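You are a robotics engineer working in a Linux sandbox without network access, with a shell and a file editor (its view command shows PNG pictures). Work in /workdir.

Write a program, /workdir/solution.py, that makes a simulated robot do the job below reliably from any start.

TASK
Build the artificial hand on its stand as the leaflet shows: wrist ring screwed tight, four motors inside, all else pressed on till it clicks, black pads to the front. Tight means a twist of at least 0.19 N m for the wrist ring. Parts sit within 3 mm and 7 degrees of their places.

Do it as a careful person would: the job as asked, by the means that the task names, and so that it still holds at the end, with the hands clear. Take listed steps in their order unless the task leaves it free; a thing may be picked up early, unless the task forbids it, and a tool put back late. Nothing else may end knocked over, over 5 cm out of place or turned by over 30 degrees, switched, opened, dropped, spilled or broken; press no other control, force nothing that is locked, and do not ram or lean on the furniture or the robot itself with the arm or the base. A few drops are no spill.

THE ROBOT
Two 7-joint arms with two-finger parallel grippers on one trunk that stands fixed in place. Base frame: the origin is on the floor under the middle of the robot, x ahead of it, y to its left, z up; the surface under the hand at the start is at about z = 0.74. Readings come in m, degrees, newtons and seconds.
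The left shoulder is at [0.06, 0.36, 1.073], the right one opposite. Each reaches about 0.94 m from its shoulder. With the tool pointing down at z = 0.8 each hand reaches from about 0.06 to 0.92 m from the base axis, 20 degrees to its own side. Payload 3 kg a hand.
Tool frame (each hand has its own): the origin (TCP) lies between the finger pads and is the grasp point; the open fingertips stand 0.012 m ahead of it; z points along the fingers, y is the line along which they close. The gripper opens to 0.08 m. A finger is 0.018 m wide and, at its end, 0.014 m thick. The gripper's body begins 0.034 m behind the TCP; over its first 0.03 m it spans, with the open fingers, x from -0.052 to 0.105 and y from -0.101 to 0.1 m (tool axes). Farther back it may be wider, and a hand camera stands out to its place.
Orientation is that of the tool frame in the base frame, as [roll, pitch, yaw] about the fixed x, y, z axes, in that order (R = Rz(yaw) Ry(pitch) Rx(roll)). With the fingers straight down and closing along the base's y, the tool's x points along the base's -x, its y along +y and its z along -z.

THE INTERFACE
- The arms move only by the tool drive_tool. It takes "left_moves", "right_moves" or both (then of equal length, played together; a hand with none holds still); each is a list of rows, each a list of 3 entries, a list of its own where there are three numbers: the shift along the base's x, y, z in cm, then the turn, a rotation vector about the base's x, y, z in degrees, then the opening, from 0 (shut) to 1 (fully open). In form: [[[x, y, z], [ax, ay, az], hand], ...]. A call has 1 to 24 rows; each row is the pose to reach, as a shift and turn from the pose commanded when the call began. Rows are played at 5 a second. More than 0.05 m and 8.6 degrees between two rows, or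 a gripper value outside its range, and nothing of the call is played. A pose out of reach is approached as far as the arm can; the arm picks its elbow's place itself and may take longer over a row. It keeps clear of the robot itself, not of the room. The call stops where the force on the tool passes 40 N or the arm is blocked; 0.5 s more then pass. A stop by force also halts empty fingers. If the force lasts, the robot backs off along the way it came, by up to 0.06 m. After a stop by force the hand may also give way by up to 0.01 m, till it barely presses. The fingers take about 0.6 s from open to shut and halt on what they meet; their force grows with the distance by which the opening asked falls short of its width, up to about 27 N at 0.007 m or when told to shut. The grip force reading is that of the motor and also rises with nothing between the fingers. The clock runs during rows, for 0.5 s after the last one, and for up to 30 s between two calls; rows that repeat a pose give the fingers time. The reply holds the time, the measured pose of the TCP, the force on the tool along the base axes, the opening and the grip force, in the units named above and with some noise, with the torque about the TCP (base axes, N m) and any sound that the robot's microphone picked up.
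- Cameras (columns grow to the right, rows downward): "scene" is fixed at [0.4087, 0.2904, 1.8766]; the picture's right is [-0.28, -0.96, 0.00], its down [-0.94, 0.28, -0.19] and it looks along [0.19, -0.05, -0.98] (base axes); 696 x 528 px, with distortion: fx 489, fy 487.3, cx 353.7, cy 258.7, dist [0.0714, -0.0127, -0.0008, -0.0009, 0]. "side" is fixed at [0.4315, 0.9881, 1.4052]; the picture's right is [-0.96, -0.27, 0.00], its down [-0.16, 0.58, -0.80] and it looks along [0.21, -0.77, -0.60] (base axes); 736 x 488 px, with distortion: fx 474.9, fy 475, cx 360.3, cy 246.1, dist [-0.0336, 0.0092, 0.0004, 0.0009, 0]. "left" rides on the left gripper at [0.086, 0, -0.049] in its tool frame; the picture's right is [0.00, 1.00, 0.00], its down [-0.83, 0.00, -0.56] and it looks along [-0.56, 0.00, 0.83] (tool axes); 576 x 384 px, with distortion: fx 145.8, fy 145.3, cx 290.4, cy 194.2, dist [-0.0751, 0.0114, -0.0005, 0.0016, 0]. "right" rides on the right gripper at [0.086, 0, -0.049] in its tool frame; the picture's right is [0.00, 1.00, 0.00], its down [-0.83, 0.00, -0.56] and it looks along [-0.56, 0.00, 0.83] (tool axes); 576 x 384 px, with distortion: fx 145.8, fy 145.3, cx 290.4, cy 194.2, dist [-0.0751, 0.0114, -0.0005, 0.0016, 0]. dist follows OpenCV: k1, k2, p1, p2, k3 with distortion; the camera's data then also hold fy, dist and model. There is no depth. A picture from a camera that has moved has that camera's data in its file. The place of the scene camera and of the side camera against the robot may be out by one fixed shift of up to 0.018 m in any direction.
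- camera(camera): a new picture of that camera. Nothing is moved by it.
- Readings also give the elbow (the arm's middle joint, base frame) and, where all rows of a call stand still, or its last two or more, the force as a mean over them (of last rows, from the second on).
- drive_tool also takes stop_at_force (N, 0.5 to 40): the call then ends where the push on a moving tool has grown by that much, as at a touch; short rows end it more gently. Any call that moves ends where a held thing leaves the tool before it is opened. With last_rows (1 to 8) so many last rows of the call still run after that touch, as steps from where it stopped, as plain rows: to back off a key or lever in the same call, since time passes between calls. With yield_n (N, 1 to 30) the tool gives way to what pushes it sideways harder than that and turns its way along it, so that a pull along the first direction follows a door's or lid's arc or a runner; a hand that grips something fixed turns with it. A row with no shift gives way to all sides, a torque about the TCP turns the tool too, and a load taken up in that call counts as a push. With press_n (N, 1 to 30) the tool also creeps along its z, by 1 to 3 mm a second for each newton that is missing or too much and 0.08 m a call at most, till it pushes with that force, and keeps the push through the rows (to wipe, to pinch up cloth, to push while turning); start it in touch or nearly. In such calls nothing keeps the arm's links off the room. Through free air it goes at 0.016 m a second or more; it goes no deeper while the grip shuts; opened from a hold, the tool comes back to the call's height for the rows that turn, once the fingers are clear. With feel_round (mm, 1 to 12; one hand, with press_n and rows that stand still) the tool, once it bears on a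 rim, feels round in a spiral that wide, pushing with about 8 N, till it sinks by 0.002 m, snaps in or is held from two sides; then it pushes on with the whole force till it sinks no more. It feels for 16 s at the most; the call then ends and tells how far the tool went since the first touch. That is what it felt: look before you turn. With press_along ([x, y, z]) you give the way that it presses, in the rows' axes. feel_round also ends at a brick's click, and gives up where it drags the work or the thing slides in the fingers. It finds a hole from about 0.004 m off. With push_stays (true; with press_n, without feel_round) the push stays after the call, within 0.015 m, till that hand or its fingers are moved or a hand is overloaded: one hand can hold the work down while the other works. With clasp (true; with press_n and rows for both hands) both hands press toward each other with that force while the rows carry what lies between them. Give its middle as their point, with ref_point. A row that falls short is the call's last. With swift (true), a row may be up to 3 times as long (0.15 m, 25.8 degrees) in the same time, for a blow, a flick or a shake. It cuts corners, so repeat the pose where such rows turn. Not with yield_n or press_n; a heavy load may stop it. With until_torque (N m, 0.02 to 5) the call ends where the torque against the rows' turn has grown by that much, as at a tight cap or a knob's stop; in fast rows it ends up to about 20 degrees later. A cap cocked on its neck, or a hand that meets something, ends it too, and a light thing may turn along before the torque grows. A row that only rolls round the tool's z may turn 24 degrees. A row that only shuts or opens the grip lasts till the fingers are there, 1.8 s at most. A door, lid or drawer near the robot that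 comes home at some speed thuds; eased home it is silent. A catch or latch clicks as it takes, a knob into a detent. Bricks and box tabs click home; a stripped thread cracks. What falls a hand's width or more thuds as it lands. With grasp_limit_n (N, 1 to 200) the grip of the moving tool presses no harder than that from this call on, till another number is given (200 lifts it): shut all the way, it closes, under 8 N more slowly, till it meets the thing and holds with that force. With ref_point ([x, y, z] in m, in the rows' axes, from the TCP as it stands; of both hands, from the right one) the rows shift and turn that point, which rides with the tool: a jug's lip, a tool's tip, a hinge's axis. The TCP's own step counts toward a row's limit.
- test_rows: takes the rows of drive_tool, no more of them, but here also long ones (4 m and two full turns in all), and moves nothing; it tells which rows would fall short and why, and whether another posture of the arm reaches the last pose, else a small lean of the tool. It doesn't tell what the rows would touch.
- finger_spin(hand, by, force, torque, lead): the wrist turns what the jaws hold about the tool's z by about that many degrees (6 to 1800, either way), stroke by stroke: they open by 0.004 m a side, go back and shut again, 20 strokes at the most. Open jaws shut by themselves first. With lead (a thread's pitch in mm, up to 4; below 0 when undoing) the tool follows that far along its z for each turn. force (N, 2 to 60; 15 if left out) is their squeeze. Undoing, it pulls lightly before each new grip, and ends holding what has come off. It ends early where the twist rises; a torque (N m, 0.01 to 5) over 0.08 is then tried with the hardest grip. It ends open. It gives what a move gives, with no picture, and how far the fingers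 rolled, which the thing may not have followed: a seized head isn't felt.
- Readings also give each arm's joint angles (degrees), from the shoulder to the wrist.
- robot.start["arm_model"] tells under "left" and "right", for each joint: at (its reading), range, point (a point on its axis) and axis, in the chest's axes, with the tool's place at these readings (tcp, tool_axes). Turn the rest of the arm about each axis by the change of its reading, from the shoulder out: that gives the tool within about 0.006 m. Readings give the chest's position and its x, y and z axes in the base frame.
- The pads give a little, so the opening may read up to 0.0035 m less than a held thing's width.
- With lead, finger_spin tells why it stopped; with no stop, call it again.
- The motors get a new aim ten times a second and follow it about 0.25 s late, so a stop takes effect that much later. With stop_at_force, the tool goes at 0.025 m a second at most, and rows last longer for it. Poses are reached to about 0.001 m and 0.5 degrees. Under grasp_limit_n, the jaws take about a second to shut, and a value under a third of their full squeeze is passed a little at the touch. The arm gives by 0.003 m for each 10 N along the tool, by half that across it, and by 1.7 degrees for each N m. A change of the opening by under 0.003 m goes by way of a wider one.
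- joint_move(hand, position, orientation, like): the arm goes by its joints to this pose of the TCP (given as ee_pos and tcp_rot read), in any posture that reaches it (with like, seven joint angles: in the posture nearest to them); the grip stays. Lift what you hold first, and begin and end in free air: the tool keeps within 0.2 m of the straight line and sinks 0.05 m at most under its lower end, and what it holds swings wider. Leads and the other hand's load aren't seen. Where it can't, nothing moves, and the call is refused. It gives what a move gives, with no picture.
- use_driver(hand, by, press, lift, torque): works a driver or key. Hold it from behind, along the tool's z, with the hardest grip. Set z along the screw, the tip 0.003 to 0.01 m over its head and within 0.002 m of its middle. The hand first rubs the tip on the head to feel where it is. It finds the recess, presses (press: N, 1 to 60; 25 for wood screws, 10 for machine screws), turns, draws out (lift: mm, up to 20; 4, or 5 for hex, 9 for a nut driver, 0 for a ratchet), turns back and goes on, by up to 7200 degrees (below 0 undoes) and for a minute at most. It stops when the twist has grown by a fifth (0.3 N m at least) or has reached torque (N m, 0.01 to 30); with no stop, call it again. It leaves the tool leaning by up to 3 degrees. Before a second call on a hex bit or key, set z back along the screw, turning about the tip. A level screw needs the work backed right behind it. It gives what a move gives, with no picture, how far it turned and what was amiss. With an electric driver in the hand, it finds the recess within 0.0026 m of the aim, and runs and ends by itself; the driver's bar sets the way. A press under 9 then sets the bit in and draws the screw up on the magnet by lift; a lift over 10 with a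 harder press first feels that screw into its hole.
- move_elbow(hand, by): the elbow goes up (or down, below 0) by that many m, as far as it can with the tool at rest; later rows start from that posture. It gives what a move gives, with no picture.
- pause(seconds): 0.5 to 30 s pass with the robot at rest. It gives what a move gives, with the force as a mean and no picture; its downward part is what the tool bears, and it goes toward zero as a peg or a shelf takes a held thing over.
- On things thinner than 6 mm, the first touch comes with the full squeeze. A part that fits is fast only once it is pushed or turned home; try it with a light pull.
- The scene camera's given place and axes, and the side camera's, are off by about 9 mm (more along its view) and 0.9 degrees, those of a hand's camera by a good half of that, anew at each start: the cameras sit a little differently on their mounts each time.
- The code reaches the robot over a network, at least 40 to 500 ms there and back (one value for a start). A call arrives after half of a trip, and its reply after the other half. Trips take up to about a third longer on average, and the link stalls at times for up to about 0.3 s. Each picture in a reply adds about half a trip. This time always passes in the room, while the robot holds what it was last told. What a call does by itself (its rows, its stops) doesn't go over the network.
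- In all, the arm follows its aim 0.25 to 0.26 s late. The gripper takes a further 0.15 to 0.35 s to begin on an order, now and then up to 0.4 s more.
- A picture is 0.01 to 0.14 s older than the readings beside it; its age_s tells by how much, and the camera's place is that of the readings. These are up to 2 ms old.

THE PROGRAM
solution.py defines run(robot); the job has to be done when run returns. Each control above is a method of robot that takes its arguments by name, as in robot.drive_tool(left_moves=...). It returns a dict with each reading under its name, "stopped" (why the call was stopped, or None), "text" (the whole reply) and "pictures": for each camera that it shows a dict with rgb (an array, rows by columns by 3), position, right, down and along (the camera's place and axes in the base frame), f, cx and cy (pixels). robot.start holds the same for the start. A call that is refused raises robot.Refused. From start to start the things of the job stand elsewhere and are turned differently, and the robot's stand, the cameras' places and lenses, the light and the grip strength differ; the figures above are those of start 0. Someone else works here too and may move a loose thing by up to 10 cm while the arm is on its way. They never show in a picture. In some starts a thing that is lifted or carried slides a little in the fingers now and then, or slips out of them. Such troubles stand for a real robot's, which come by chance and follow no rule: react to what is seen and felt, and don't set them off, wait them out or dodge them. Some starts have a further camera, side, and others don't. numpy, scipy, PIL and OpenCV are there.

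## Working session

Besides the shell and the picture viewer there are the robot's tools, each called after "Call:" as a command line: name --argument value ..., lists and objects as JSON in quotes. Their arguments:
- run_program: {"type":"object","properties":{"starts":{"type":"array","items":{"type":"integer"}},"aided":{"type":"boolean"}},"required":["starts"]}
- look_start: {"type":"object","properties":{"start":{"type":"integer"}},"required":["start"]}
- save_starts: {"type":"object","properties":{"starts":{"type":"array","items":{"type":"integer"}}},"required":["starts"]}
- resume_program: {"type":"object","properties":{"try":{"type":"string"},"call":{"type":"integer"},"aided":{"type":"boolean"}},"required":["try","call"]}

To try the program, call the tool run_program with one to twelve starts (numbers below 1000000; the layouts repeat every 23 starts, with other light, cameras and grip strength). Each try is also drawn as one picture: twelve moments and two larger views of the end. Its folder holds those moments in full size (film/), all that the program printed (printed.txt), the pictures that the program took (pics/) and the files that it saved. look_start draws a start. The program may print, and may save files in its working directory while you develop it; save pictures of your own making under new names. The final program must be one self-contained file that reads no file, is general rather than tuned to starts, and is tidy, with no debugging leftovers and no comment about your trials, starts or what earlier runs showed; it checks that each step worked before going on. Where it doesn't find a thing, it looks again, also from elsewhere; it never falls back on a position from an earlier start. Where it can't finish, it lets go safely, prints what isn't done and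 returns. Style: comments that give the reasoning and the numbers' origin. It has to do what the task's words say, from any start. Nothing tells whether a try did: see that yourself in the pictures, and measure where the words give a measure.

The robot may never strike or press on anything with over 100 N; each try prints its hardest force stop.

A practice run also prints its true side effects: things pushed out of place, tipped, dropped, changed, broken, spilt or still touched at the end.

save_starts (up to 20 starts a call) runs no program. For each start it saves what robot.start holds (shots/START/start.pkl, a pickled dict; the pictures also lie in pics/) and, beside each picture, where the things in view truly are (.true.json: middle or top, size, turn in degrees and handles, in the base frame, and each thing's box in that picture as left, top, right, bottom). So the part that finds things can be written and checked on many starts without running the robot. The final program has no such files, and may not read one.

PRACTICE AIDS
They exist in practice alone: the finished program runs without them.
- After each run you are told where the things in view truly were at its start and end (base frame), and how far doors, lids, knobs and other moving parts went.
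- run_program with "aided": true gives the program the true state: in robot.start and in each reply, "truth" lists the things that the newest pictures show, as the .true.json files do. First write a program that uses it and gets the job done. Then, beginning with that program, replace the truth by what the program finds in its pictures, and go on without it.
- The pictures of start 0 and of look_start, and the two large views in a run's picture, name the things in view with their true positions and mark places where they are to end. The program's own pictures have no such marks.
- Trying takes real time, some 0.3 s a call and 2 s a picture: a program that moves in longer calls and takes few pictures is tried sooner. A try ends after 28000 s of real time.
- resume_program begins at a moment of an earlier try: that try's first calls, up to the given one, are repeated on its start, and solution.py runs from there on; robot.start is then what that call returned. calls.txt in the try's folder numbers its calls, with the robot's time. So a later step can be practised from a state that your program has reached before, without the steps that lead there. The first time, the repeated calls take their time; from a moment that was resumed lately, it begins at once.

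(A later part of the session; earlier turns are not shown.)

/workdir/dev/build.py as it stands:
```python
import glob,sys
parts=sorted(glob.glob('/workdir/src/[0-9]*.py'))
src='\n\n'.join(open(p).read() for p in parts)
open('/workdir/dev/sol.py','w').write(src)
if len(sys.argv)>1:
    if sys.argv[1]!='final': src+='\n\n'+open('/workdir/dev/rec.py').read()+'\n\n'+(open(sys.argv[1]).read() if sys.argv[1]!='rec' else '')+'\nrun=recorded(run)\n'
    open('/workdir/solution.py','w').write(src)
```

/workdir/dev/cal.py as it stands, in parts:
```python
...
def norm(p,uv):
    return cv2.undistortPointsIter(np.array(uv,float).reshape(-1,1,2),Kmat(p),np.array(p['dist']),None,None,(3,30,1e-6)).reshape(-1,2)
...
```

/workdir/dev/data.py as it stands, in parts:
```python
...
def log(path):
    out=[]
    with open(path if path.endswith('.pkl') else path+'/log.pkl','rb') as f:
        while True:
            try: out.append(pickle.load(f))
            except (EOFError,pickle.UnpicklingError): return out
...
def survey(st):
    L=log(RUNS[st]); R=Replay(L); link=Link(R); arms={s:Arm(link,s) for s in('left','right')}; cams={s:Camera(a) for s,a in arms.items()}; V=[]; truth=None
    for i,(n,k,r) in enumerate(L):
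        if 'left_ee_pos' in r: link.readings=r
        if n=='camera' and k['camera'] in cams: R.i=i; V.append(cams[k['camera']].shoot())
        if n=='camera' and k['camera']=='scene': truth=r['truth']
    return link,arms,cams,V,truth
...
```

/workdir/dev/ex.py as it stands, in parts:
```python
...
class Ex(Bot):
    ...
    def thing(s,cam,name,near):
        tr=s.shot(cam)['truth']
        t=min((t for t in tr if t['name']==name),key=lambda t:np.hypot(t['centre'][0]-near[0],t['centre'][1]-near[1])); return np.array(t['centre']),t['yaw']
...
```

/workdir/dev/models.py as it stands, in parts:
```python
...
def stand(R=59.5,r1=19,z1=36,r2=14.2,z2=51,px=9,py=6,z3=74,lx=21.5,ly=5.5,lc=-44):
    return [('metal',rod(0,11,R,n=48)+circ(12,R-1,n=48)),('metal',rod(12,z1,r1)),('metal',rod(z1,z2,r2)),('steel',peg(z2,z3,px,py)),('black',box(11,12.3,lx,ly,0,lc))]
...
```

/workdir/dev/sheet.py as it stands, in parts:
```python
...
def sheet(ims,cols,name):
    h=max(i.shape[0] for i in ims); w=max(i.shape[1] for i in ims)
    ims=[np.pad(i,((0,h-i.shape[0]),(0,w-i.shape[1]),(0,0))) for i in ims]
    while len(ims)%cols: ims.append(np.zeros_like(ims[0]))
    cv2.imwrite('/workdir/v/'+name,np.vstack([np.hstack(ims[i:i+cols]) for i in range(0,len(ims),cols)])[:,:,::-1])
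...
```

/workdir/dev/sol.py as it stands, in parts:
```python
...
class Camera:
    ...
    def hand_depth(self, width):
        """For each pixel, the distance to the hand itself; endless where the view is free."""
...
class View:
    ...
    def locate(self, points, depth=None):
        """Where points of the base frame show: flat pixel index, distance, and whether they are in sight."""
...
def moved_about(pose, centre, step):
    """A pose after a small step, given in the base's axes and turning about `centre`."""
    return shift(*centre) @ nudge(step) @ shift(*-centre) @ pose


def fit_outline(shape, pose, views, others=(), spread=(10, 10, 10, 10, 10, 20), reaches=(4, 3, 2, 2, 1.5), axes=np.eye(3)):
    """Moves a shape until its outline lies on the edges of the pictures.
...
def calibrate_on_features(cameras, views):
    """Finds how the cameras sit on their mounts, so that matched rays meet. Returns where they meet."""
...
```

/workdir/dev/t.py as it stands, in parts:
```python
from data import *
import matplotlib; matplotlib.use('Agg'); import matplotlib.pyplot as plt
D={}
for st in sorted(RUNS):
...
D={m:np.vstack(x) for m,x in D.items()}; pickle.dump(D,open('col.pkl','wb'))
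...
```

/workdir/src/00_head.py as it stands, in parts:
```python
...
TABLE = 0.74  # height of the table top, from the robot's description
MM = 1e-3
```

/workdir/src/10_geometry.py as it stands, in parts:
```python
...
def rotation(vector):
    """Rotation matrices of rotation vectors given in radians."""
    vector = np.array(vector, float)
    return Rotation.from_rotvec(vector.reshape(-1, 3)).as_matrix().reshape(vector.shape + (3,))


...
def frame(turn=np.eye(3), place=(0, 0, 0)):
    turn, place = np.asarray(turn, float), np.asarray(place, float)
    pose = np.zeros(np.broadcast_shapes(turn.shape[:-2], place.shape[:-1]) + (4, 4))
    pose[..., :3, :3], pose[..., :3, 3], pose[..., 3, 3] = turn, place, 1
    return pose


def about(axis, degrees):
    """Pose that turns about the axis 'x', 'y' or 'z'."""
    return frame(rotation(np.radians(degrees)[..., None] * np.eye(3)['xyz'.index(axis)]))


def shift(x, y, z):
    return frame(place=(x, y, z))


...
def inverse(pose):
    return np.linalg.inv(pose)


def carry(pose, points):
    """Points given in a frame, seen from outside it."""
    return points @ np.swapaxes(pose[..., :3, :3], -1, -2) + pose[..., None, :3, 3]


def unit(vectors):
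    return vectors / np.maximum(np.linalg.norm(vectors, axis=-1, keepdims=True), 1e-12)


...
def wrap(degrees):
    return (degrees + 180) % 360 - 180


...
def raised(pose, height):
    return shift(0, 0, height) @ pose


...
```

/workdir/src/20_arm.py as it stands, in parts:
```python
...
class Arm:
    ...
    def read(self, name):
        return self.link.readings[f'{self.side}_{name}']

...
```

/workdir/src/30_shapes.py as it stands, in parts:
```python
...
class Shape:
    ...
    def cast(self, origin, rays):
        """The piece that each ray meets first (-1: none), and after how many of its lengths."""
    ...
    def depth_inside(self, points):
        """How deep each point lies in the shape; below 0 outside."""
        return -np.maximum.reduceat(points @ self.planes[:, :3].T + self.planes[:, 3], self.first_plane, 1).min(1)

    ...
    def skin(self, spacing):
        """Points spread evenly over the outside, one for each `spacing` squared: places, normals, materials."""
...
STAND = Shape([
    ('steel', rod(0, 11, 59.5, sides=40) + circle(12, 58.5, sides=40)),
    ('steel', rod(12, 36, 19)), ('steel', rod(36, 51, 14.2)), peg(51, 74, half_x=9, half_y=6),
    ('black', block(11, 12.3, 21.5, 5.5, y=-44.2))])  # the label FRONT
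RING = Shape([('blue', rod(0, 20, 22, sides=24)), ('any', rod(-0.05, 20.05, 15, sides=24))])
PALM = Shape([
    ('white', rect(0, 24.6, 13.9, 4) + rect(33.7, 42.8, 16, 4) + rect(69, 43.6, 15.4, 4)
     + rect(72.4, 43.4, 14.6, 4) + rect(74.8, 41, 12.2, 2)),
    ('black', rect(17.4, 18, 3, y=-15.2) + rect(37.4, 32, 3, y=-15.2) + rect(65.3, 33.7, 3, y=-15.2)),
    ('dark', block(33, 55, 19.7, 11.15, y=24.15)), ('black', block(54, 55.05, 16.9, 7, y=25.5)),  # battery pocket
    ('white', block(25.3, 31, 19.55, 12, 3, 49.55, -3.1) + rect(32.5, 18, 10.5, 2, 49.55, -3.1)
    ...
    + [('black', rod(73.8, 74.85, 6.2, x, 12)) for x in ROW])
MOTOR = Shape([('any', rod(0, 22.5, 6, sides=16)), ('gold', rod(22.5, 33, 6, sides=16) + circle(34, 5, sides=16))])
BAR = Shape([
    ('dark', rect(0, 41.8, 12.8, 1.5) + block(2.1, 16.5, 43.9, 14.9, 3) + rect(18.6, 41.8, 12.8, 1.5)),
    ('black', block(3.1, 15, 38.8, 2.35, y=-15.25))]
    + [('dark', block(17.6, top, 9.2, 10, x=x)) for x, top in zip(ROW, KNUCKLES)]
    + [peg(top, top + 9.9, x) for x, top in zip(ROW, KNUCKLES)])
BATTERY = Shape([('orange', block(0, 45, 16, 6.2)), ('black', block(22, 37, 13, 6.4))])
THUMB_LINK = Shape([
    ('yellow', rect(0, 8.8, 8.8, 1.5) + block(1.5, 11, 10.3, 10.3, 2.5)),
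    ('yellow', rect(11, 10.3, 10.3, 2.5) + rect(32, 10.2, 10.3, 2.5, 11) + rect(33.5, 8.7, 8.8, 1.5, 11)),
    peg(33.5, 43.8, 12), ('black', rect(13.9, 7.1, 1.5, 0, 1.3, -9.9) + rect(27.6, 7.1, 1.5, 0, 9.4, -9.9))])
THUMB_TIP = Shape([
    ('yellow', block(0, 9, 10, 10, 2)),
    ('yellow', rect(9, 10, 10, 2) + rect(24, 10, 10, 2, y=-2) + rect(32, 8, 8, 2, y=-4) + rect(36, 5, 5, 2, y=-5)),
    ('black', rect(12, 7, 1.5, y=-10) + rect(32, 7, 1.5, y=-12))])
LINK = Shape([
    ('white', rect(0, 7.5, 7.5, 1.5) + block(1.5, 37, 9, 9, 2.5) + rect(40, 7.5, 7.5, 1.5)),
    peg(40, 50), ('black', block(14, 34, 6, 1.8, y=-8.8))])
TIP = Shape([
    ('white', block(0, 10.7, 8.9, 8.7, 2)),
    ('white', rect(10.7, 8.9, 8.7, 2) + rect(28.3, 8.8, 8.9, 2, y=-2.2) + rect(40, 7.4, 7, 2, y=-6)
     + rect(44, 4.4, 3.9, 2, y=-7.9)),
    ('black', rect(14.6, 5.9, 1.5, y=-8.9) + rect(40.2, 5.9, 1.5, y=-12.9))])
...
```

View /workdir/v/a.png

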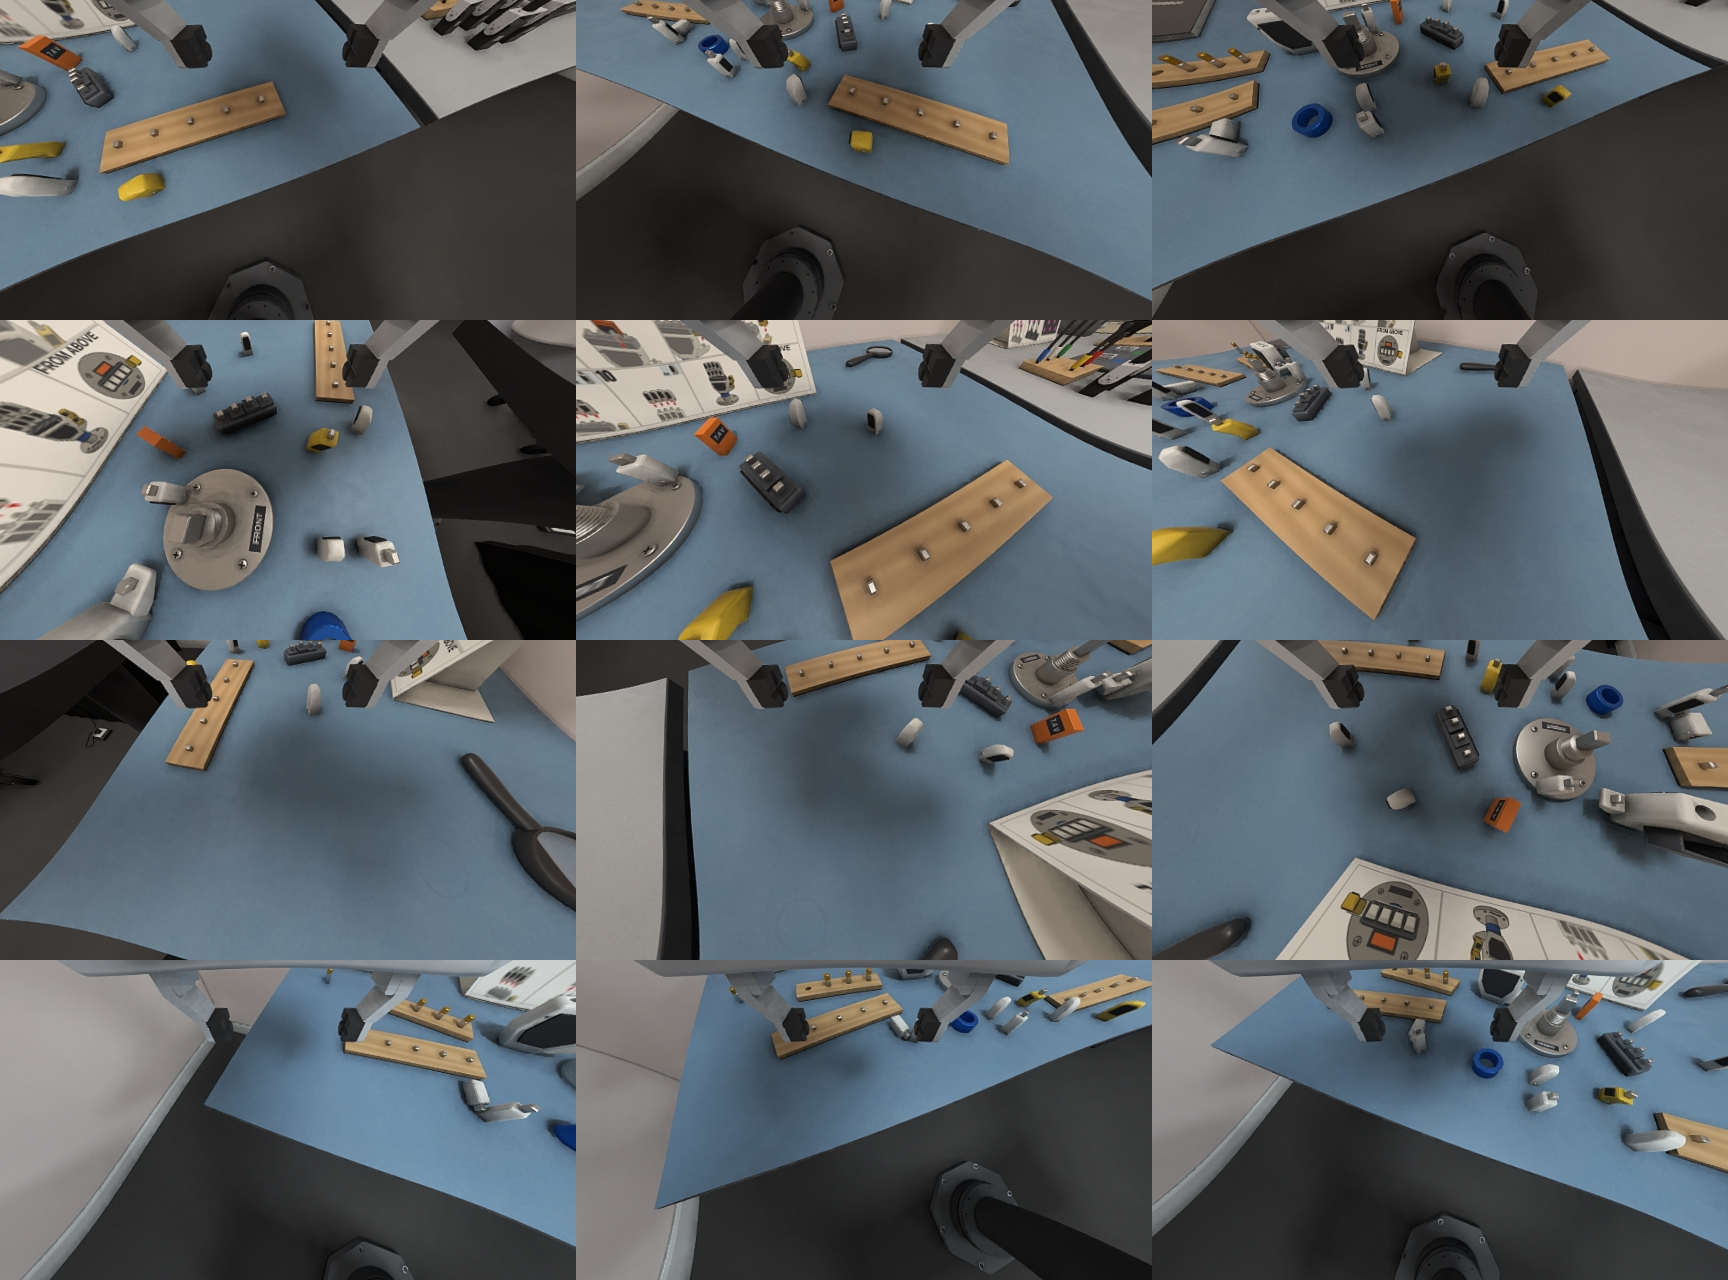

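```bash
cd /workdir/dev; cat >> data.py <<'E'
def scatter(sets,xr,yr,size=480,tag=''):
    im=np.full((size,size,3),255,np.uint8)
    for x in np.linspace(*xr,8)[1:-1]: u=int((x-xr[0])/(xr[1]-xr[0])*size); im[:,u]=225; cv2.putText(im,'%.2f'%x,(u-14,size-4),0,0.35,(0,0,0),1)
    for y in np.linspace(*yr,8)[1:-1]: v=int((yr[1]-y)/(yr[1]-yr[0])*size); im[v]=225; cv2.putText(im,'%.2f'%y,(2,v),0,0.35,(0,0,0),1)
    for x,y,c in sets:
        u=((x-xr[0])/(xr[1]-xr[0])*size).astype(int); v=((yr[1]-y)/(yr[1]-yr[0])*size).astype(int); ok=(u>=0)&(v>=0)&(u<size)&(v<size); im[v[ok],u[ok]]=c
    cv2.putText(im,tag,(50,14),0,0.5,(0,0,0),1); return im
E
python - <<'E'
s=open('t.py').read().replace("import matplotlib; matplotlib.use('Agg'); import matplotlib.pyplot as plt\n",'')
s=s[:s.index('fig,ax')]+'''
cs=dict(table=(0,200,200),wood=(200,130,60),white=(150,150,150),black=(0,0,0),dark=(255,0,255),steel=(0,170,0),yellow=(200,200,0),gold=(255,0,0),blue=(0,0,255))
A=[];B=[]
for m,x in D.items():
    x=x[np.random.permutation(len(x))[:3000]]; l=x.mean(1); a=x[:,0]-x[:,2]; b=x[:,1]-(x[:,0]+x[:,2])/2
    print(m,np.round([[v.mean(),v.std()] for v in(l,a,b)],2).tolist())
    if m in cs: A.append((a,b,cs[m])); B.append((a,l,cs[m]))
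sheet([scatter(A,(-2.5,3.1),(-.5,.9),tag='a b'),scatter(B,(-2.5,3.1),(-2,.8),tag='a l'),scatter(B,(-.4,1),(-2,.8),tag='a l')],3,'a.png')
'''
open('t.py','w').write(s)
E
python t.py
```

```text
0 R [67. 81. 93.] [6. 7. 8.] L [ 76.  91. 108.] [ 7.  9. 11.]
1 R [ 84. 100. 114.] [ 8. 10. 11.] L [ 88. 113. 134.] [11. 13. 16.]
2 R [ 87. 103. 115.] [4. 5. 5.] L [ 79.  95. 106.] [6. 7. 8.]
3 R [75. 85. 86.] [3. 4. 4.] L [76. 90. 97.] [6. 7. 8.]
4 R [104. 118. 129.] [5. 6. 7.] L [ 90. 101. 109.] [ 8.  9. 10.]
5 R [ 82.  93. 101.] [4. 4. 5.] L [ 85.  95. 101.] [6. 7. 7.]
6 R [89. 92. 93.] [5. 5. 6.] L [69. 76. 79.] [7. 8. 8.]
7 R [ 78.  93. 107.] [6. 7. 9.] L [61. 72. 84.] [5. 6. 7.]
8 R [74. 85. 92.] [6. 7. 7.] L [78. 85. 91.] [ 9. 10. 10.]
9 R [105. 117. 122.] [6. 7. 8.] L [ 94. 104. 108.] [7. 9. 9.]
10 R [ 98. 116. 130.] [7. 8. 8.] L [71. 83. 91.] [7. 8. 9.]
11 R [ 80. 102. 117.] [6. 8. 9.] L [56. 71. 82.] [6. 7. 8.]
12 R [ 78.  92. 101.] [6. 7. 8.] L [74. 86. 94.] [6. 7. 7.]
table [[-0.0, 0.21], [-0.01, 0.11], [0.0, 0.01]]
wood [[0.01, 0.33], [0.86, 0.15], [0.03, 0.05]]
white [[0.2, 0.33], [0.37, 0.06], [-0.02, 0.01]]
black [[-1.08, 0.47], [0.34, 0.11], [-0.03, 0.03]]
steel [[-0.04, 0.37], [0.4, 0.13], [-0.01, 0.03]]
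blue [[-0.59, 0.45], [-0.99, 0.23], [0.02, 0.04]]
any [[-0.95, 0.53], [-0.28, 0.9], [-0.0, 0.06]]
dark [[-0.56, 0.31], [0.25, 0.05], [-0.03, 0.01]]
gold [[-0.43, 0.34], [1.54, 0.38], [0.3, 0.12]]
yellow [[-0.18, 0.28], [1.38, 0.24], [0.33, 0.09]]
```

```bash
cd /workdir/dev; cat > t2.py <<'E'
from data import *
a=cv2.imread('/workdir/v/a.png')[:,:,::-1]
ims=[]
for st,k in((6,3),(6,14),(9,14)):
    link,arms,cams,V,truth=survey(st); ims.append(V[k].rgb[:320,48:528][::-1,::-1])
sheet([a,np.hstack(ims)],1,'b.png')
E
python t2.py
```

```text
(no output)
```

View /workdir/v/b.png

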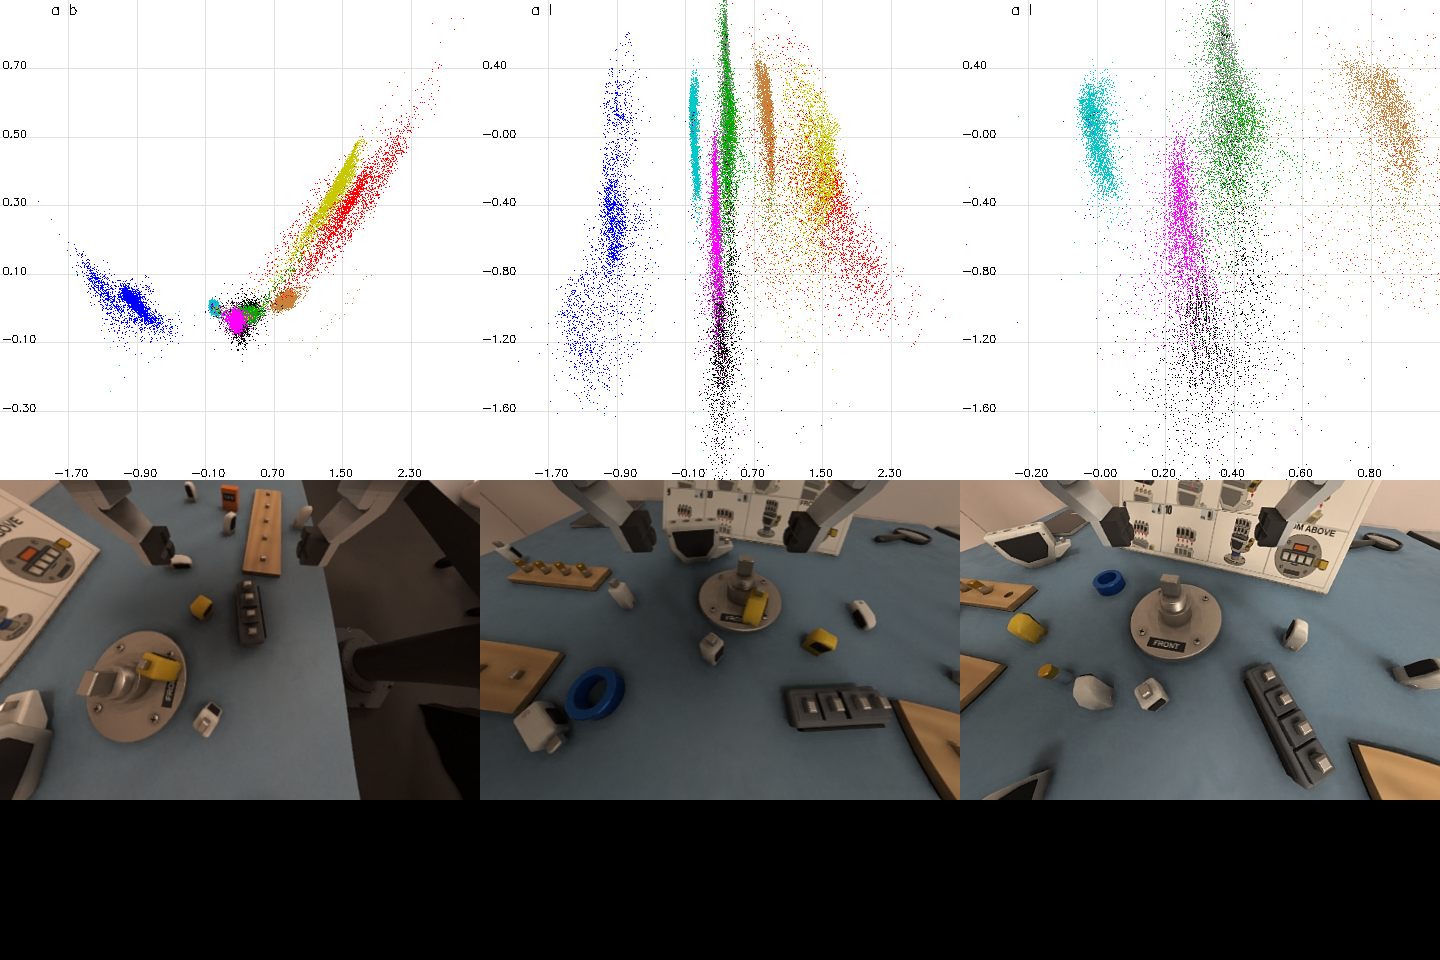

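```bash
cd /workdir/src && sed -i "s/MOTOR = Shape(\[('any'/MOTOR = Shape([('mirror'/" 30_shapes.py && cat > 45_kinds.py <<'E'
# ------------------------------------------------------------------------------------------
# The kinds of parts
# ------------------------------------------------------------------------------------------

def resting_poses(shape):
    """The ways in which a shape can rest on a level plane with its middle over the origin, upright first."""
    centre = shape.skin(3 * MM)[0].mean(0)
    faces = ConvexHull(shape.corners).equations
    heights = -(faces[:, :3] @ centre + faces[:, 3])
    downs = [np.array([0, 0, -1.])]
    for face, height in sorted(zip(faces, heights), key=lambda pair: pair[1]):
        # Steady is a face on which a tilt of 6 degrees to any side lifts the centre.
        tilts = rotation(np.radians(6) * unit(np.cross(face[:3], np.array(list(itertools.product((-1.1, 0, 1), repeat=3))))))
        steady = ((shape.corners - centre) @ (tilts @ face[:3]).T).max(0).min() > height - 1e-5
        if steady and max(face[:3] @ down for down in downs) < np.cos(np.radians(25)):
            downs.append(face[:3])
    poses = []
    for down in downs:
        axis = np.cross(down, [0, 0, -1]) + [1e-9, 0, 0]
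        pose = frame(rotation(unit(axis) * np.arccos(np.clip(-down[2], -1, 1)))) @ shift(*-shape.middle)
        poses.append(raised(pose, -carry(pose, shape.corners)[:, 2].min()))
    return np.array(poses)


class Kind:
    """`twins` are the turns that leave a part looking, and fitting, the same."""

    def __init__(self, name, shape, count=1, twins=np.eye(4)[None], rests=None):
        self.name, self.shape, self.count, self.twins = name, shape, count, twins
        self.rests = resting_poses(shape) if rests is None else rests
        self.skin = shape.skin(np.clip(shape.radius / 7, 2.5 * MM, 7 * MM))
        self.colour = shape.materials[1 if shape.materials[0] == 'mirror' else 0]


def round_rests(shape):
    """A round part stands, lies or stands on its head."""
    poses = about('x', np.array([0, 90, 180])) @ shift(*-shape.middle)
    return np.array([raised(pose, -carry(pose, shape.corners)[:, 2].min()) for pose in poses])


ANY_TURN = about('z', np.arange(0, 360, 15))
KINDS = {kind.name: kind for kind in (
    Kind('stand', STAND, rests=np.eye(4)[None]),
    Kind('palm', PALM),
    Kind('knuckle bar', BAR),
    Kind('wrist ring', RING, twins=ANY_TURN, rests=round_rests(RING)[:2]),
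    Kind('battery', BATTERY, twins=about('z', np.array([0, 180]))),
    Kind('thumb link', THUMB_LINK),
    Kind('thumb tip', THUMB_TIP),
    Kind('motor', MOTOR, 4, twins=ANY_TURN, rests=round_rests(MOTOR)),
    Kind('finger link', LINK, 4),
    Kind('fingertip', TIP, 4))}


class Thing:
    """A part, or the stand. `views` are the pictures that show it where it is now."""

    def __init__(self, kind, pose, views=()):
        self.kind, self.shape, self.pose, self.views = kind, kind.shape, pose, list(views)
        self.built = False

    @property
    def middle(self):
        return carry(self.pose, self.shape.middle[None])[0]

    @property
    def foot(self):
        return carry(self.pose, self.shape.corners)[:, 2].min()
E
cat > 50_finding.py <<'E'
# ------------------------------------------------------------------------------------------
# Finding things by their colours
# ------------------------------------------------------------------------------------------

# Mean and spread of (lightness, warmth, greenness), all counted from the table's colour in the same
# camera, which takes out the light and the colour cast. The spreads are two to three standard deviations.
COLOURS = {
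    'table': ((0, 0.01, 0), (0.7, 0.11, 0.08)),
    'wood': ((0, 0.87, 0.03), (0.8, 0.22, 0.08)),
    'white': ((0.3, 0.39, -0.02), (0.7, 0.16, 0.1)),
    'steel': ((0.2, 0.4, -0.02), (0.85, 0.17, 0.1)),
    'dark': ((-0.6, 0.26, -0.03), (0.65, 0.12, 0.1)),
    'black': ((-1.35, 0.34, -0.03), (0.7, 0.3, 0.2)),
    'mirror': ((-0.5, 0.3, 0), (0.9, 0.7, 0.2)),
    'blue': ((-0.5, -1.15, 0.02), (1.2, 0.75, 0.25)),
    'yellow': ((-0.2, 1.45, 0.38), (1.0, 0.75, 0.25)),
    'gold': ((-0.4, 1.7, 0.38), (1.0, 0.9, 0.28)),
    'orange': ((-0.3, 1.7, -0.15), (1.0, 0.8, 0.2)),
    'any': ((0, 0, 0), (99, 99, 99))}
SIGHT = 0.36  # beyond this a finger link is under 8 pixels wide

ORIGIN = np.array([0.2, -0.8])  # the maps cover what the arms can reach, and a margin
EXTENT = np.array([1.0, 1.8])
CELL = 2 * MM


def colour_features(rgb):
    red, green, blue = np.moveaxis(np.log(rgb.astype(np.float32) + 8), -1, 0)
    return np.stack([(red + green + blue) / 3, red - blue, green - (red + blue) / 2], -1)


def grid(cell, height):
    x, y = (np.arange(cell / 2, size, cell) + start for start, size in zip(ORIGIN, EXTENT))
    return np.stack(np.meshgrid(x, y, [height], indexing='ij'), -1)[:, :, 0]


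def look_up(chart, points):
    """The values of a map under points; beyond the map, those of its border."""
    scale = np.float32(chart.shape[0] / EXTENT[0])
    i, j = (np.clip(((points[..., k] - np.float32(ORIGIN[k])) * scale).astype(np.int32), 0, chart.shape[k] - 1) for k in (0, 1))
    return chart[i, j]


def room_around(mask):
    """For each cell of a map, the distance to the nearest one outside the mask."""
    return cv2.distanceTransform(mask.astype(np.uint8), cv2.DIST_L2, 5) * (EXTENT[0] / mask.shape[0])


def learn_table_colour(camera, views):
    """The bare table fills most of what lies right under the camera over the work area."""
    cells = grid(5 * CELL, TABLE).reshape(-1, 3)
    cells = cells[(cells[:, 0] > 0.55) & (cells[:, 0] < 0.88)]
    colours = []
    for view in views:
        index, span, seen = view.locate(cells)
        colours.append(colour_features(view.rgb.reshape(-1, 3)[index[seen & (span < 0.28)]]))
    colours = np.vstack(colours)
    camera.table_colour = np.median(colours[colours[:, 1] < np.percentile(colours[:, 1], 70)], 0)


class Evidence:
    """One picture sorted by colour, with how well each pixel is accounted for so far (0 to 1)."""

    def __init__(self, view):
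        self.view = view
        features = colour_features(cv2.GaussianBlur(view.rgb.astype(np.float32), (3, 3), 0.6))
        features = (features - view.camera.table_colour).reshape(-1, 3).T.astype(np.float32)
        self.fits = np.empty((len(COLOURS), features.shape[1]), np.float16)
        for k, (mean, spread) in enumerate(COLOURS.values()):
            self.fits[k] = np.exp(-0.5 * sum(((f - m) / s) ** 2 for f, m, s in zip(features, mean, spread)) ** 2)
        self.depth = view.camera.hand_depth(view.width).ravel().copy()
        self.background = self.known = None

    def fit(self, material):
        return self.fits[list(COLOURS).index(material)]

    def set_background(self, beyond):
        """Table and racks account for their own colours; what lies beyond the table top may have any."""
        pose = self.view.pose.astype(np.float32)
        rays = self.view.camera.rays.reshape(-1, 3) @ pose[:3, :3].T
        ground = pose[:3, 3] + rays * ((TABLE - pose[2, 3]) / np.minimum(rays[:, 2:], -1e-3))
        self.background = np.maximum(np.maximum(self.fit('table'), self.fit('wood')),
                                     np.where(look_up(beyond, ground), 0.8, 0.35)).astype(np.float32)
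        self.known = self.background.copy()

    def account_for(self, thing):
        camera = inverse(thing.pose) @ self.view.pose
        middle = carry(inverse(camera), thing.shape.middle[None])[0]
        rays, span = self.view.camera.rays.reshape(-1, 3), np.linalg.norm(middle)
        cone = np.sqrt(1 - (thing.shape.radius / span) ** 2) if span > thing.shape.radius else -1
        near = np.flatnonzero(rays @ unit(middle).astype(np.float32) > cone)
        if len(near):
            piece, depth = thing.shape.cast(camera[:3, 3], rays[near] @ camera[:3, :3].T)
            front = depth < self.depth[near]
            near, colour = near[front], colour_numbers(thing.shape.materials[:-1])[piece[front]]
            self.depth[near] = depth[front]
            self.known[near] = np.maximum(self.fits[colour, near], self.background[near])

    def gain(self, kind, poses, afresh=False):
        """For each pose of a part: the pixels that it accounts for better than before, and all that it covers."""
        points, normals, materials = kind.skin
        poses, eye = poses.astype(np.float32), self.view.pose[:3, 3].astype(np.float32)
        points = carry(poses, points.astype(np.float32))
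        index, span, seen = self.view.locate(points, self.depth)
        facing = ((eye - points) * (normals.astype(np.float32) @ np.swapaxes(poses[:, :3, :3], 1, 2))).sum(-1)
        area = seen * (materials != 'any') * np.maximum(facing, 0) / (span * (span ** 2 + 0.1 ** 2))
        area *= (kind.spacing * self.view.camera.matrix[0, 0]) ** 2
        better = self.fits[colour_numbers(materials), index] - (self.background if afresh else self.known)[index]
        return np.array([(area * better).sum(1), area.sum(1)])


def colour_numbers(materials):
    return np.array([list(COLOURS).index(material) for material in materials])


def chart_bare_table(evidence):
    """Maps of the cells in which some picture shows the bare table, and of those that any picture shows."""
    cells = grid(CELL, TABLE)
    bare, shown = np.zeros((2,) + cells.shape[:2])
    for item in evidence:
        window = np.ix_(*(np.abs(line - at) < SIGHT for line, at in zip((cells[:, 0, 0], cells[0, :, 1]), item.view.pose[:2, 3])))
        index, span, seen = item.view.locate(cells[window], item.depth)
        weight = (seen & (span < 1.3 * SIGHT)) / span ** 2
        bare[window] += weight * (item.fit('table')[index] > 0.5)
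        shown[window] += weight
    return bare > 0.2 * shown + 1e-6, shown > 0


def nearest(evidence, point, count):
    """The pictures that show a point from nearest by."""
    ranked = []
    for k, item in enumerate(evidence):
        _, span, seen = item.view.locate(point + 12 * MM * np.r_[np.eye(3), -np.eye(3)])
        if seen.sum() >= 2 and span.mean() < SIGHT + 0.06:
            ranked.append((span.mean() / np.sqrt(seen.mean()), k))
    return [evidence[k] for _, k in sorted(ranked)[:count]]


def likely_spots(evidence, kind, area, count):
    """Where the pictures agree that something of a part's colour is, of which nothing is known yet."""
    cell, best = 2 * CELL, 0
    inside = look_up(area, grid(cell, TABLE))
    for height in (8, 18, 30, 42):
        points = grid(cell, TABLE + height * MM)[inside]
        total, weights = np.zeros((2, len(points)))
        for item in evidence:
            near = np.flatnonzero(np.abs(points[:, 1] - item.view.pose[1, 3]) < SIGHT)
            index, span, seen = item.view.locate(points[near], item.depth)
            weight = (seen & (span < SIGHT + 0.06)) / (span ** 2 + 0.1 ** 2)
            fit = item.fit(kind.colour)[index]
            if 'black' in kind.shape.materials:
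                fit = np.maximum(fit, 0.6 * item.fit('black')[index])
            total[near] += weight * (fit - item.known[index])
            weights[near] += weight
        chart = np.zeros(inside.shape)
        chart[inside] = np.maximum(total / (weights + 20), 0)  # 20 is the weight of one picture from 0.2 m
        best = np.maximum(best, ndimage.gaussian_filter(chart, kind.shape.radius / 6 / cell))
    peaks = (best == ndimage.maximum_filter(best, 2 * int(kind.shape.radius / 2 / cell) + 1)) & (best > 0.04)
    return grid(cell, TABLE)[peaks][np.argsort(-best[peaks])[:count]]


SUPPORTS = (0, 11 * MM)  # the table; a rack or the stand's plate


def best_pose(evidence, kind, spot):
    """Tries a part near a spot in all its resting poses and headings, from coarse to fine steps."""
    def poses_of(trials):
        x, y, z, heading, rest = trials.T
        return frame(place=np.c_[x, y, TABLE + z]) @ about('z', heading) @ kind.rests[rest.astype(int)]

    step, turn = kind.shape.radius / 4, 30
    trials = np.array(list(itertools.product(spot[0] + step * np.arange(-1, 2), spot[1] + step * np.arange(-1, 2),
                                             SUPPORTS, range(0, 360, turn), range(len(kind.rests)))))
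    for kept in (12, 6, 3, 0):
        poses = poses_of(trials)
        gains = sum(item.gain(kind, poses)[0] for item in evidence)
        order = np.argsort(-gains)
        if not kept:
            return poses[order[0]], gains[order[0]]
        step, turn = step / 2, turn / 2
        around = np.array(list(itertools.product((-step, 0, step), (-step, 0, step), [0], (-turn, 0, turn), [0])))
        trials = (trials[order[:kept], None] + around).reshape(-1, 5)


def settle(thing, others):
    """Fits a thing to its pictures. Where it turns out to rest on a face, that pins its tilt and height."""
    pose, support = fit_outline(thing.shape, thing.pose, thing.views, others, spread=(6, 6, 3, 4, 4, 15))
    thing.pose = pose
    downs = (thing.kind.twins[:, None, :3, :3] @ -thing.kind.rests[None, :, 2, :3, None]).reshape(-1, 3)
    downs = downs @ pose[:3, :3].T
    down = downs[downs[:, 2].argmin()]
    if down[2] < -np.cos(np.radians(4)):
        thing.pose = moved_about(pose, thing.middle, np.r_[0, 0, 0, np.cross(down, [0, 0, -1])])
        on_table = thing.foot < TABLE + 1.5 * MM
        thing.pose = raised(thing.pose, (TABLE - thing.foot) * on_table)
        thing.pose, support = fit_outline(thing.shape, thing.pose, thing.views, others, reaches=(2, 1.5),
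                                          spread=(3, 3, 0 if on_table else 3, 0, 0, 10))
    return support


def find_things(evidence, kinds, wanted, known, area):
    """Finds up to `wanted[kind]` more things of each of some kinds that have the same colour.

    Each spot is tried as every kind. The guess that accounts for most pixels is taken first, and
    then hides what lies behind it from the other guesses.
    """
    found = []

    def rate(guess):
        gains = np.array([item.gain(guess.kind, guess.pose[None])[:, 0] for item in guess.evidence])
        guess.gain, guess.share = gains[:, 0].sum(), gains[:, 0].sum() / (gains[:, 1].sum() + 20)
        guess.worst = (gains[:, 0] / (gains[:, 1] + 40)).min()
        return guess.share > 0.12 and guess.support > 0.3 and guess.worst > -0.3

    def lacking(kind):
        return wanted[kind] - sum(thing.kind is kind for thing in found)

    for _ in range(3):
        guesses, count = [], len(found)
        for spot in likely_spots(evidence, kinds[0], area, sum(map(lacking, kinds)) + 3):
            near = nearest(evidence, spot + [0, 0, 0.025], 7)
            for kind in filter(lacking, kinds):
                pose, gain = best_pose(near, kind, spot) if near else (None, 0)
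                if gain > 0:
                    guess = Thing(kind, pose, [item.view for item in near])
                    guess.evidence, guess.support = near, settle(guess, known + found)
                    guesses.append(guess)
        LOG.extend(guesses)
        while True:
            guesses = [guess for guess in guesses if rate(guess) and lacking(guess.kind)
                       and not any(overlap(guess, thing) for thing in known + found)]
            if not guesses:
                break
            best = max(guesses, key=lambda guess: guess.gain * guess.support)
            found.append(best)
            for item in evidence:
                item.account_for(best)
        if len(found) == count or not any(map(lacking, kinds)):
            break
    return found


LOG = []


def overlap(a, b):
    points = carry(inverse(b.pose) @ a.pose, np.vstack([a.kind.skin[0], a.shape.middle]))
    return (b.shape.depth_inside(points) > 3 * MM).any()
E
python - <<'E'
s=open('45_kinds.py').read()
s=s.replace("        self.skin = shape.skin(np.clip(shape.radius / 7, 2.5 * MM, 7 * MM))\n","        self.spacing = np.clip(shape.radius / 7, 2.5 * MM, 7 * MM)\n        self.skin = shape.skin(self.spacing)\n")
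open('45_kinds.py','w').write(s)
E
cd ../dev; python build.py; cat > det.py <<'E'
from data import *
TN={'finger motor':'motor','hand palm':'palm'}
def errors(things,truth):
    out=[]; used=set()
    for t in truth:
        n=TN.get(t['name'],t['name']); c=[x for x in things if x.kind.name==n]
        if not c: out.append(f'MISSING {n}'); continue
        x=min(c,key=lambda x:np.linalg.norm(x.middle-t['centre'])); d=(x.middle-t['centre'])*1e3
        tilt=np.degrees(np.arccos(np.clip(x.pose[2,2],-1,1))); dy=wrap(np.degrees(np.arctan2(x.pose[1,0],x.pose[0,0]))-t['yaw']) if len(x.kind.twins)==1 and tilt<20 else 0
        if np.abs(d).max()>2 or abs(dy)>4 or abs(tilt-t['tilt'])>4: out.append(f"{n} {t['centre']} d{d.round(1)} yaw{dy:.0f} tilt{tilt:.0f}/{t['tilt']}")
    for k in KINDS.values():
        if sum(x.kind is k for x in things)!=k.count: out.append(f'COUNT {k.name}')
    return out
def detect(st):
    link,arms,cams,V,truth=survey(st); C=list(cams.values()); P=calibrate_on_features(C,V)
    for c in C: learn_table_colour(c,[v for v in V if v.camera is c])
    E=[Evidence(v) for v in V]; bare,shown=chart_bare_table(E)
    beyond=room_around(~(room_around(~bare)>0.066))<0.07
    for e in E: e.set_background(beyond)
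    things=[]; LOG.clear()
    for col in dict.fromkeys(k.colour for k in KINDS.values()): pass
    for g in(['stand'],['palm'],['knuckle bar'],['wrist ring'],['battery'],['thumb link','thumb tip'],['motor'],['finger link','fingertip']):
        ks=[KINDS[n] for n in g]; things+=find_things(E,ks,{k:k.count for k in ks},things,~beyond)
    return things,truth,E,bare,beyond,P
if __name__=='__main__':
    for st in map(int,sys.argv[1:]):
        t0=time.time(); things,truth,E,bare,beyond,P=detect(st)
        print(st,round(time.time()-t0),'s',errors(things,truth))
        if len(sys.argv)==2:
            for g in LOG: print('*' if g in things else ' ',g.kind.name,g.middle.round(3),'gain %.0f share %.2f sup %.2f worst %.2f tilt %.0f'%(g.gain,g.share,g.support,g.worst,np.degrees(np.arccos(np.clip(g.pose[2,2],-1,1)))))
            sheet([np.dstack([bare*255,beyond*160,bare*0]).astype(np.uint8)[::-1,::-1]],1,'a.png')
E
python -c "
from data import *
for k in KINDS.values(): print(k.name,len(k.skin[0]),[(-r[2,:3]).round(2).tolist() for r in k.rests])
"; python det.py 0
```

```text
stand 652 [[-0.0, -0.0, -1.0]]
palm 500 [[-0.0, -0.0, -1.0], [-0.0, -1.0, -0.0], [-0.0, 0.84, -0.54], [-0.0, 1.0, -0.0], [-0.0, 0.65, 0.76], [-0.0, -0.0, 1.0], [0.49, 0.87, 0.0], [-0.68, 0.73, -0.0], [0.49, -0.0, -0.87], [-0.88, -0.0, -0.48], [-1.0, -0.0, -0.02], [0.85, -0.0, 0.53]]
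knuckle bar 256 [[-0.0, -0.0, -1.0], [-0.0, -0.85, 0.53], [-0.0, 0.9, 0.43], [-0.0, 1.0, -0.0], [-0.0, -1.0, -0.0], [-0.14, -0.0, 0.99], [1.0, -0.0, -0.0], [-1.0, -0.0, -0.0]]
wrist ring 484 [[-0.0, -0.0, -1.0], [-0.0, -1.0, -0.0]]
battery 301 [[-0.0, -0.0, -1.0], [-0.0, 1.0, -0.0], [-0.0, -1.0, -0.0], [1.0, -0.0, -0.0], [-1.0, -0.0, -0.0], [-0.0, -0.0, 1.0]]
thumb link 247 [[-0.0, -0.0, -1.0], [-0.88, -0.0, 0.47], [-0.0, 1.0, -0.0], [0.94, -0.0, -0.34], [-0.0, -1.0, -0.0], [0.59, -0.78, -0.21]]
thumb tip 292 [[-0.0, -0.0, -1.0], [1.0, -0.0, -0.0], [-1.0, -0.0, -0.0], [-0.0, -1.0, -0.1], [-0.0, 0.99, 0.13], [-0.0, -0.0, 1.0]]
motor 224 [[-0.0, -0.0, -1.0], [-0.0, -1.0, -0.0], [-0.0, -0.0, 1.0]]
finger link 239 [[-0.0, -0.0, -1.0], [1.0, -0.0, -0.0], [-1.0, -0.0, -0.0], [-0.0, 1.0, -0.0], [-0.0, -1.0, -0.0], [-0.0, -0.0, 1.0]]
fingertip 244 [[-0.0, -0.0, -1.0], [-1.0, -0.0, 0.01], [1.0, -0.0, 0.01], [-0.0, -0.99, -0.14], [-0.0, 0.99, 0.11]]
0 23 s ['motor [0.748, 0.421, 0.759] d[-81.8 224.6  -2. ] yaw0 tilt0/0', 'motor [0.743, 0.375, 0.759] d[-76.8 270.6  -2. ] yaw0 tilt0/0', 'motor [0.739, 0.33, 0.759] d[-72.8 315.6  -2. ] yaw0 tilt0/0', 'MISSING palm', 'finger link [0.599, 0.53, 0.775] d[  0.6  -0.3 -10. ] yaw0 tilt180/0', 'fingertip [0.923, -0.207, 0.762] d[-102.    76.2    0. ] yaw-144 tilt0/0', 'COUNT palm', 'COUNT motor']
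  stand [0.761 0.11  0.777] gain -376 share -0.02 sup 0.60 worst -0.05 tilt 0
* stand [0.76  0.11  0.777] gain -352 share -0.02 sup 0.72 worst -0.06 tilt 0
  stand [0.723 0.169 0.789] gain 2560 share 0.12 sup 0.13 worst -0.10 tilt 0
  stand [0.988 0.091 0.788] gain 1150 share 0.11 sup 0.20 worst 0.07 tilt 0
  palm [0.717 0.209 0.777] gain 3456 share 0.23 sup 0.27 worst 0.05 tilt 180
  palm [0.976 0.115 0.767] gain 484 share 0.05 sup 0.22 worst 0.02 tilt 90
* knuckle bar [0.875 0.088 0.758] gain -212 share -0.04 sup 0.56 worst -0.06 tilt 0
  knuckle bar [0.722 0.195 0.756] gain 1124 share 0.15 sup 0.19 worst -0.01 tilt 90
  knuckle bar [ 1.069 -0.336  0.784] gain 3 share 0.01 sup 0.12 worst -0.10 tilt 90
  wrist ring [0.592 0.134 0.75 ] gain 1139 share 0.40 sup 0.24 worst 0.21 tilt 6
* wrist ring [0.591 0.129 0.75 ] gain -18 share -0.01 sup 0.67 worst -0.04 tilt 0
* battery [0.646 0.042 0.763] gain -117 share -0.04 sup 0.88 worst -0.05 tilt 0
  thumb link [ 0.545 -0.164  0.762] gain -224 share -0.19 sup 0.38 worst -0.24 tilt 0
* thumb tip [ 0.546 -0.164  0.759] gain -56 share -0.05 sup 0.80 worst -0.11 tilt 6
* thumb link [0.843 0.352 0.762] gain -158 share -0.10 sup 0.82 worst -0.11 tilt 0
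  thumb tip [0.844 0.351 0.755] gain 347 share 0.23 sup 0.48 worst 0.11 tilt 169
  motor [0.74  0.33  0.757] gain 76 share 0.10 sup 0.43 worst -0.13 tilt 0
  motor [0.748 0.422 0.757] gain 27 share 0.04 sup 0.42 worst -0.12 tilt 0
  motor [0.743 0.376 0.757] gain 65 share 0.08 sup 0.46 worst -0.15 tilt 0
* motor [0.666 0.646 0.757] gain -50 share -0.09 sup 0.58 worst -0.08 tilt 0
  motor [ 0.553 -0.167  0.746] gain 12 share 0.03 sup 0.31 worst -0.04 tilt 90
  motor [ 0.55  -0.159  0.746] gain 37 share 0.11 sup 0.26 worst 0.00 tilt 90
  motor [0.74  0.33  0.757] gain 76 share 0.10 sup 0.43 worst -0.13 tilt 0
  motor [0.748 0.422 0.757] gain 27 share 0.04 sup 0.42 worst -0.12 tilt 0
  motor [0.743 0.376 0.757] gain 65 share 0.08 sup 0.46 worst -0.15 tilt 0
  motor [ 0.553 -0.167  0.746] gain 12 share 0.03 sup 0.31 worst -0.04 tilt 90
  motor [ 0.55  -0.159  0.746] gain 37 share 0.11 sup 0.26 worst 0.00 tilt 90
  finger link [0.682 0.199 0.775] gain 1057 share 0.46 sup 0.16 worst 0.34 tilt 180
  fingertip [0.684 0.201 0.773] gain 767 share 0.36 sup 0.18 worst 0.17 tilt 0
* finger link [0.681 0.325 0.765] gain -66 share -0.04 sup 0.67 worst -0.08 tilt 0
  fingertip [0.681 0.326 0.762] gain -111 share -0.08 sup 0.56 worst -0.12 tilt 6
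  finger link [0.79  0.016 0.763] gain -110 share -0.07 sup 0.46 worst -0.13 tilt 4
* fingertip [0.79  0.016 0.762] gain -72 share -0.04 sup 0.68 worst -0.09 tilt 0
* finger link [0.6   0.53  0.765] gain -87 share -0.05 sup 0.61 worst -0.10 tilt 180
  fingertip [0.6   0.53  0.773] gain -79 share -0.05 sup 0.62 worst -0.08 tilt 6
  finger link [0.952 0.11  0.75 ] gain 657 share 0.44 sup 0.35 worst 0.28 tilt 90
* fingertip [0.952 0.108 0.749] gain 6 share 0.00 sup 0.39 worst 0.00 tilt 82
  finger link [ 0.694 -0.333  0.764] gain -138 share -0.11 sup 0.48 worst -0.21 tilt 4
* fingertip [ 0.695 -0.333  0.762] gain -77 share -0.05 sup 0.72 worst -0.11 tilt 0
  finger link [ 0.821 -0.131  0.764] gain -168 share -0.12 sup 0.44 worst -0.20 tilt 5
* fingertip [ 0.821 -0.131  0.762] gain -111 share -0.07 sup 0.69 worst -0.13 tilt 0
* finger link [0.559 0.586 0.765] gain -32 share -0.03 sup 0.75 worst -0.04 tilt 0
  fingertip [0.559 0.585 0.763] gain -67 share -0.09 sup 0.58 worst -0.13 tilt 4
* finger link [0.554 0.416 0.765] gain -24 share -0.03 sup 0.70 worst -0.05 tilt 0
  fingertip [0.552 0.416 0.762] gain -105 share -0.16 sup 0.36 worst -0.14 tilt 0
  finger link [0.745 0.203 0.776] gain 603 share 0.30 sup 0.15 worst -0.03 tilt 180
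  fingertip [0.751 0.198 0.759] gain 419 share 0.21 sup 0.17 worst -0.03 tilt 90
  finger link [0.755 0.186 0.762] gain 691 share 0.30 sup 0.23 worst 0.11 tilt 90
  fingertip [0.758 0.188 0.76 ] gain 621 share 0.28 sup 0.36 worst 0.06 tilt 89
```

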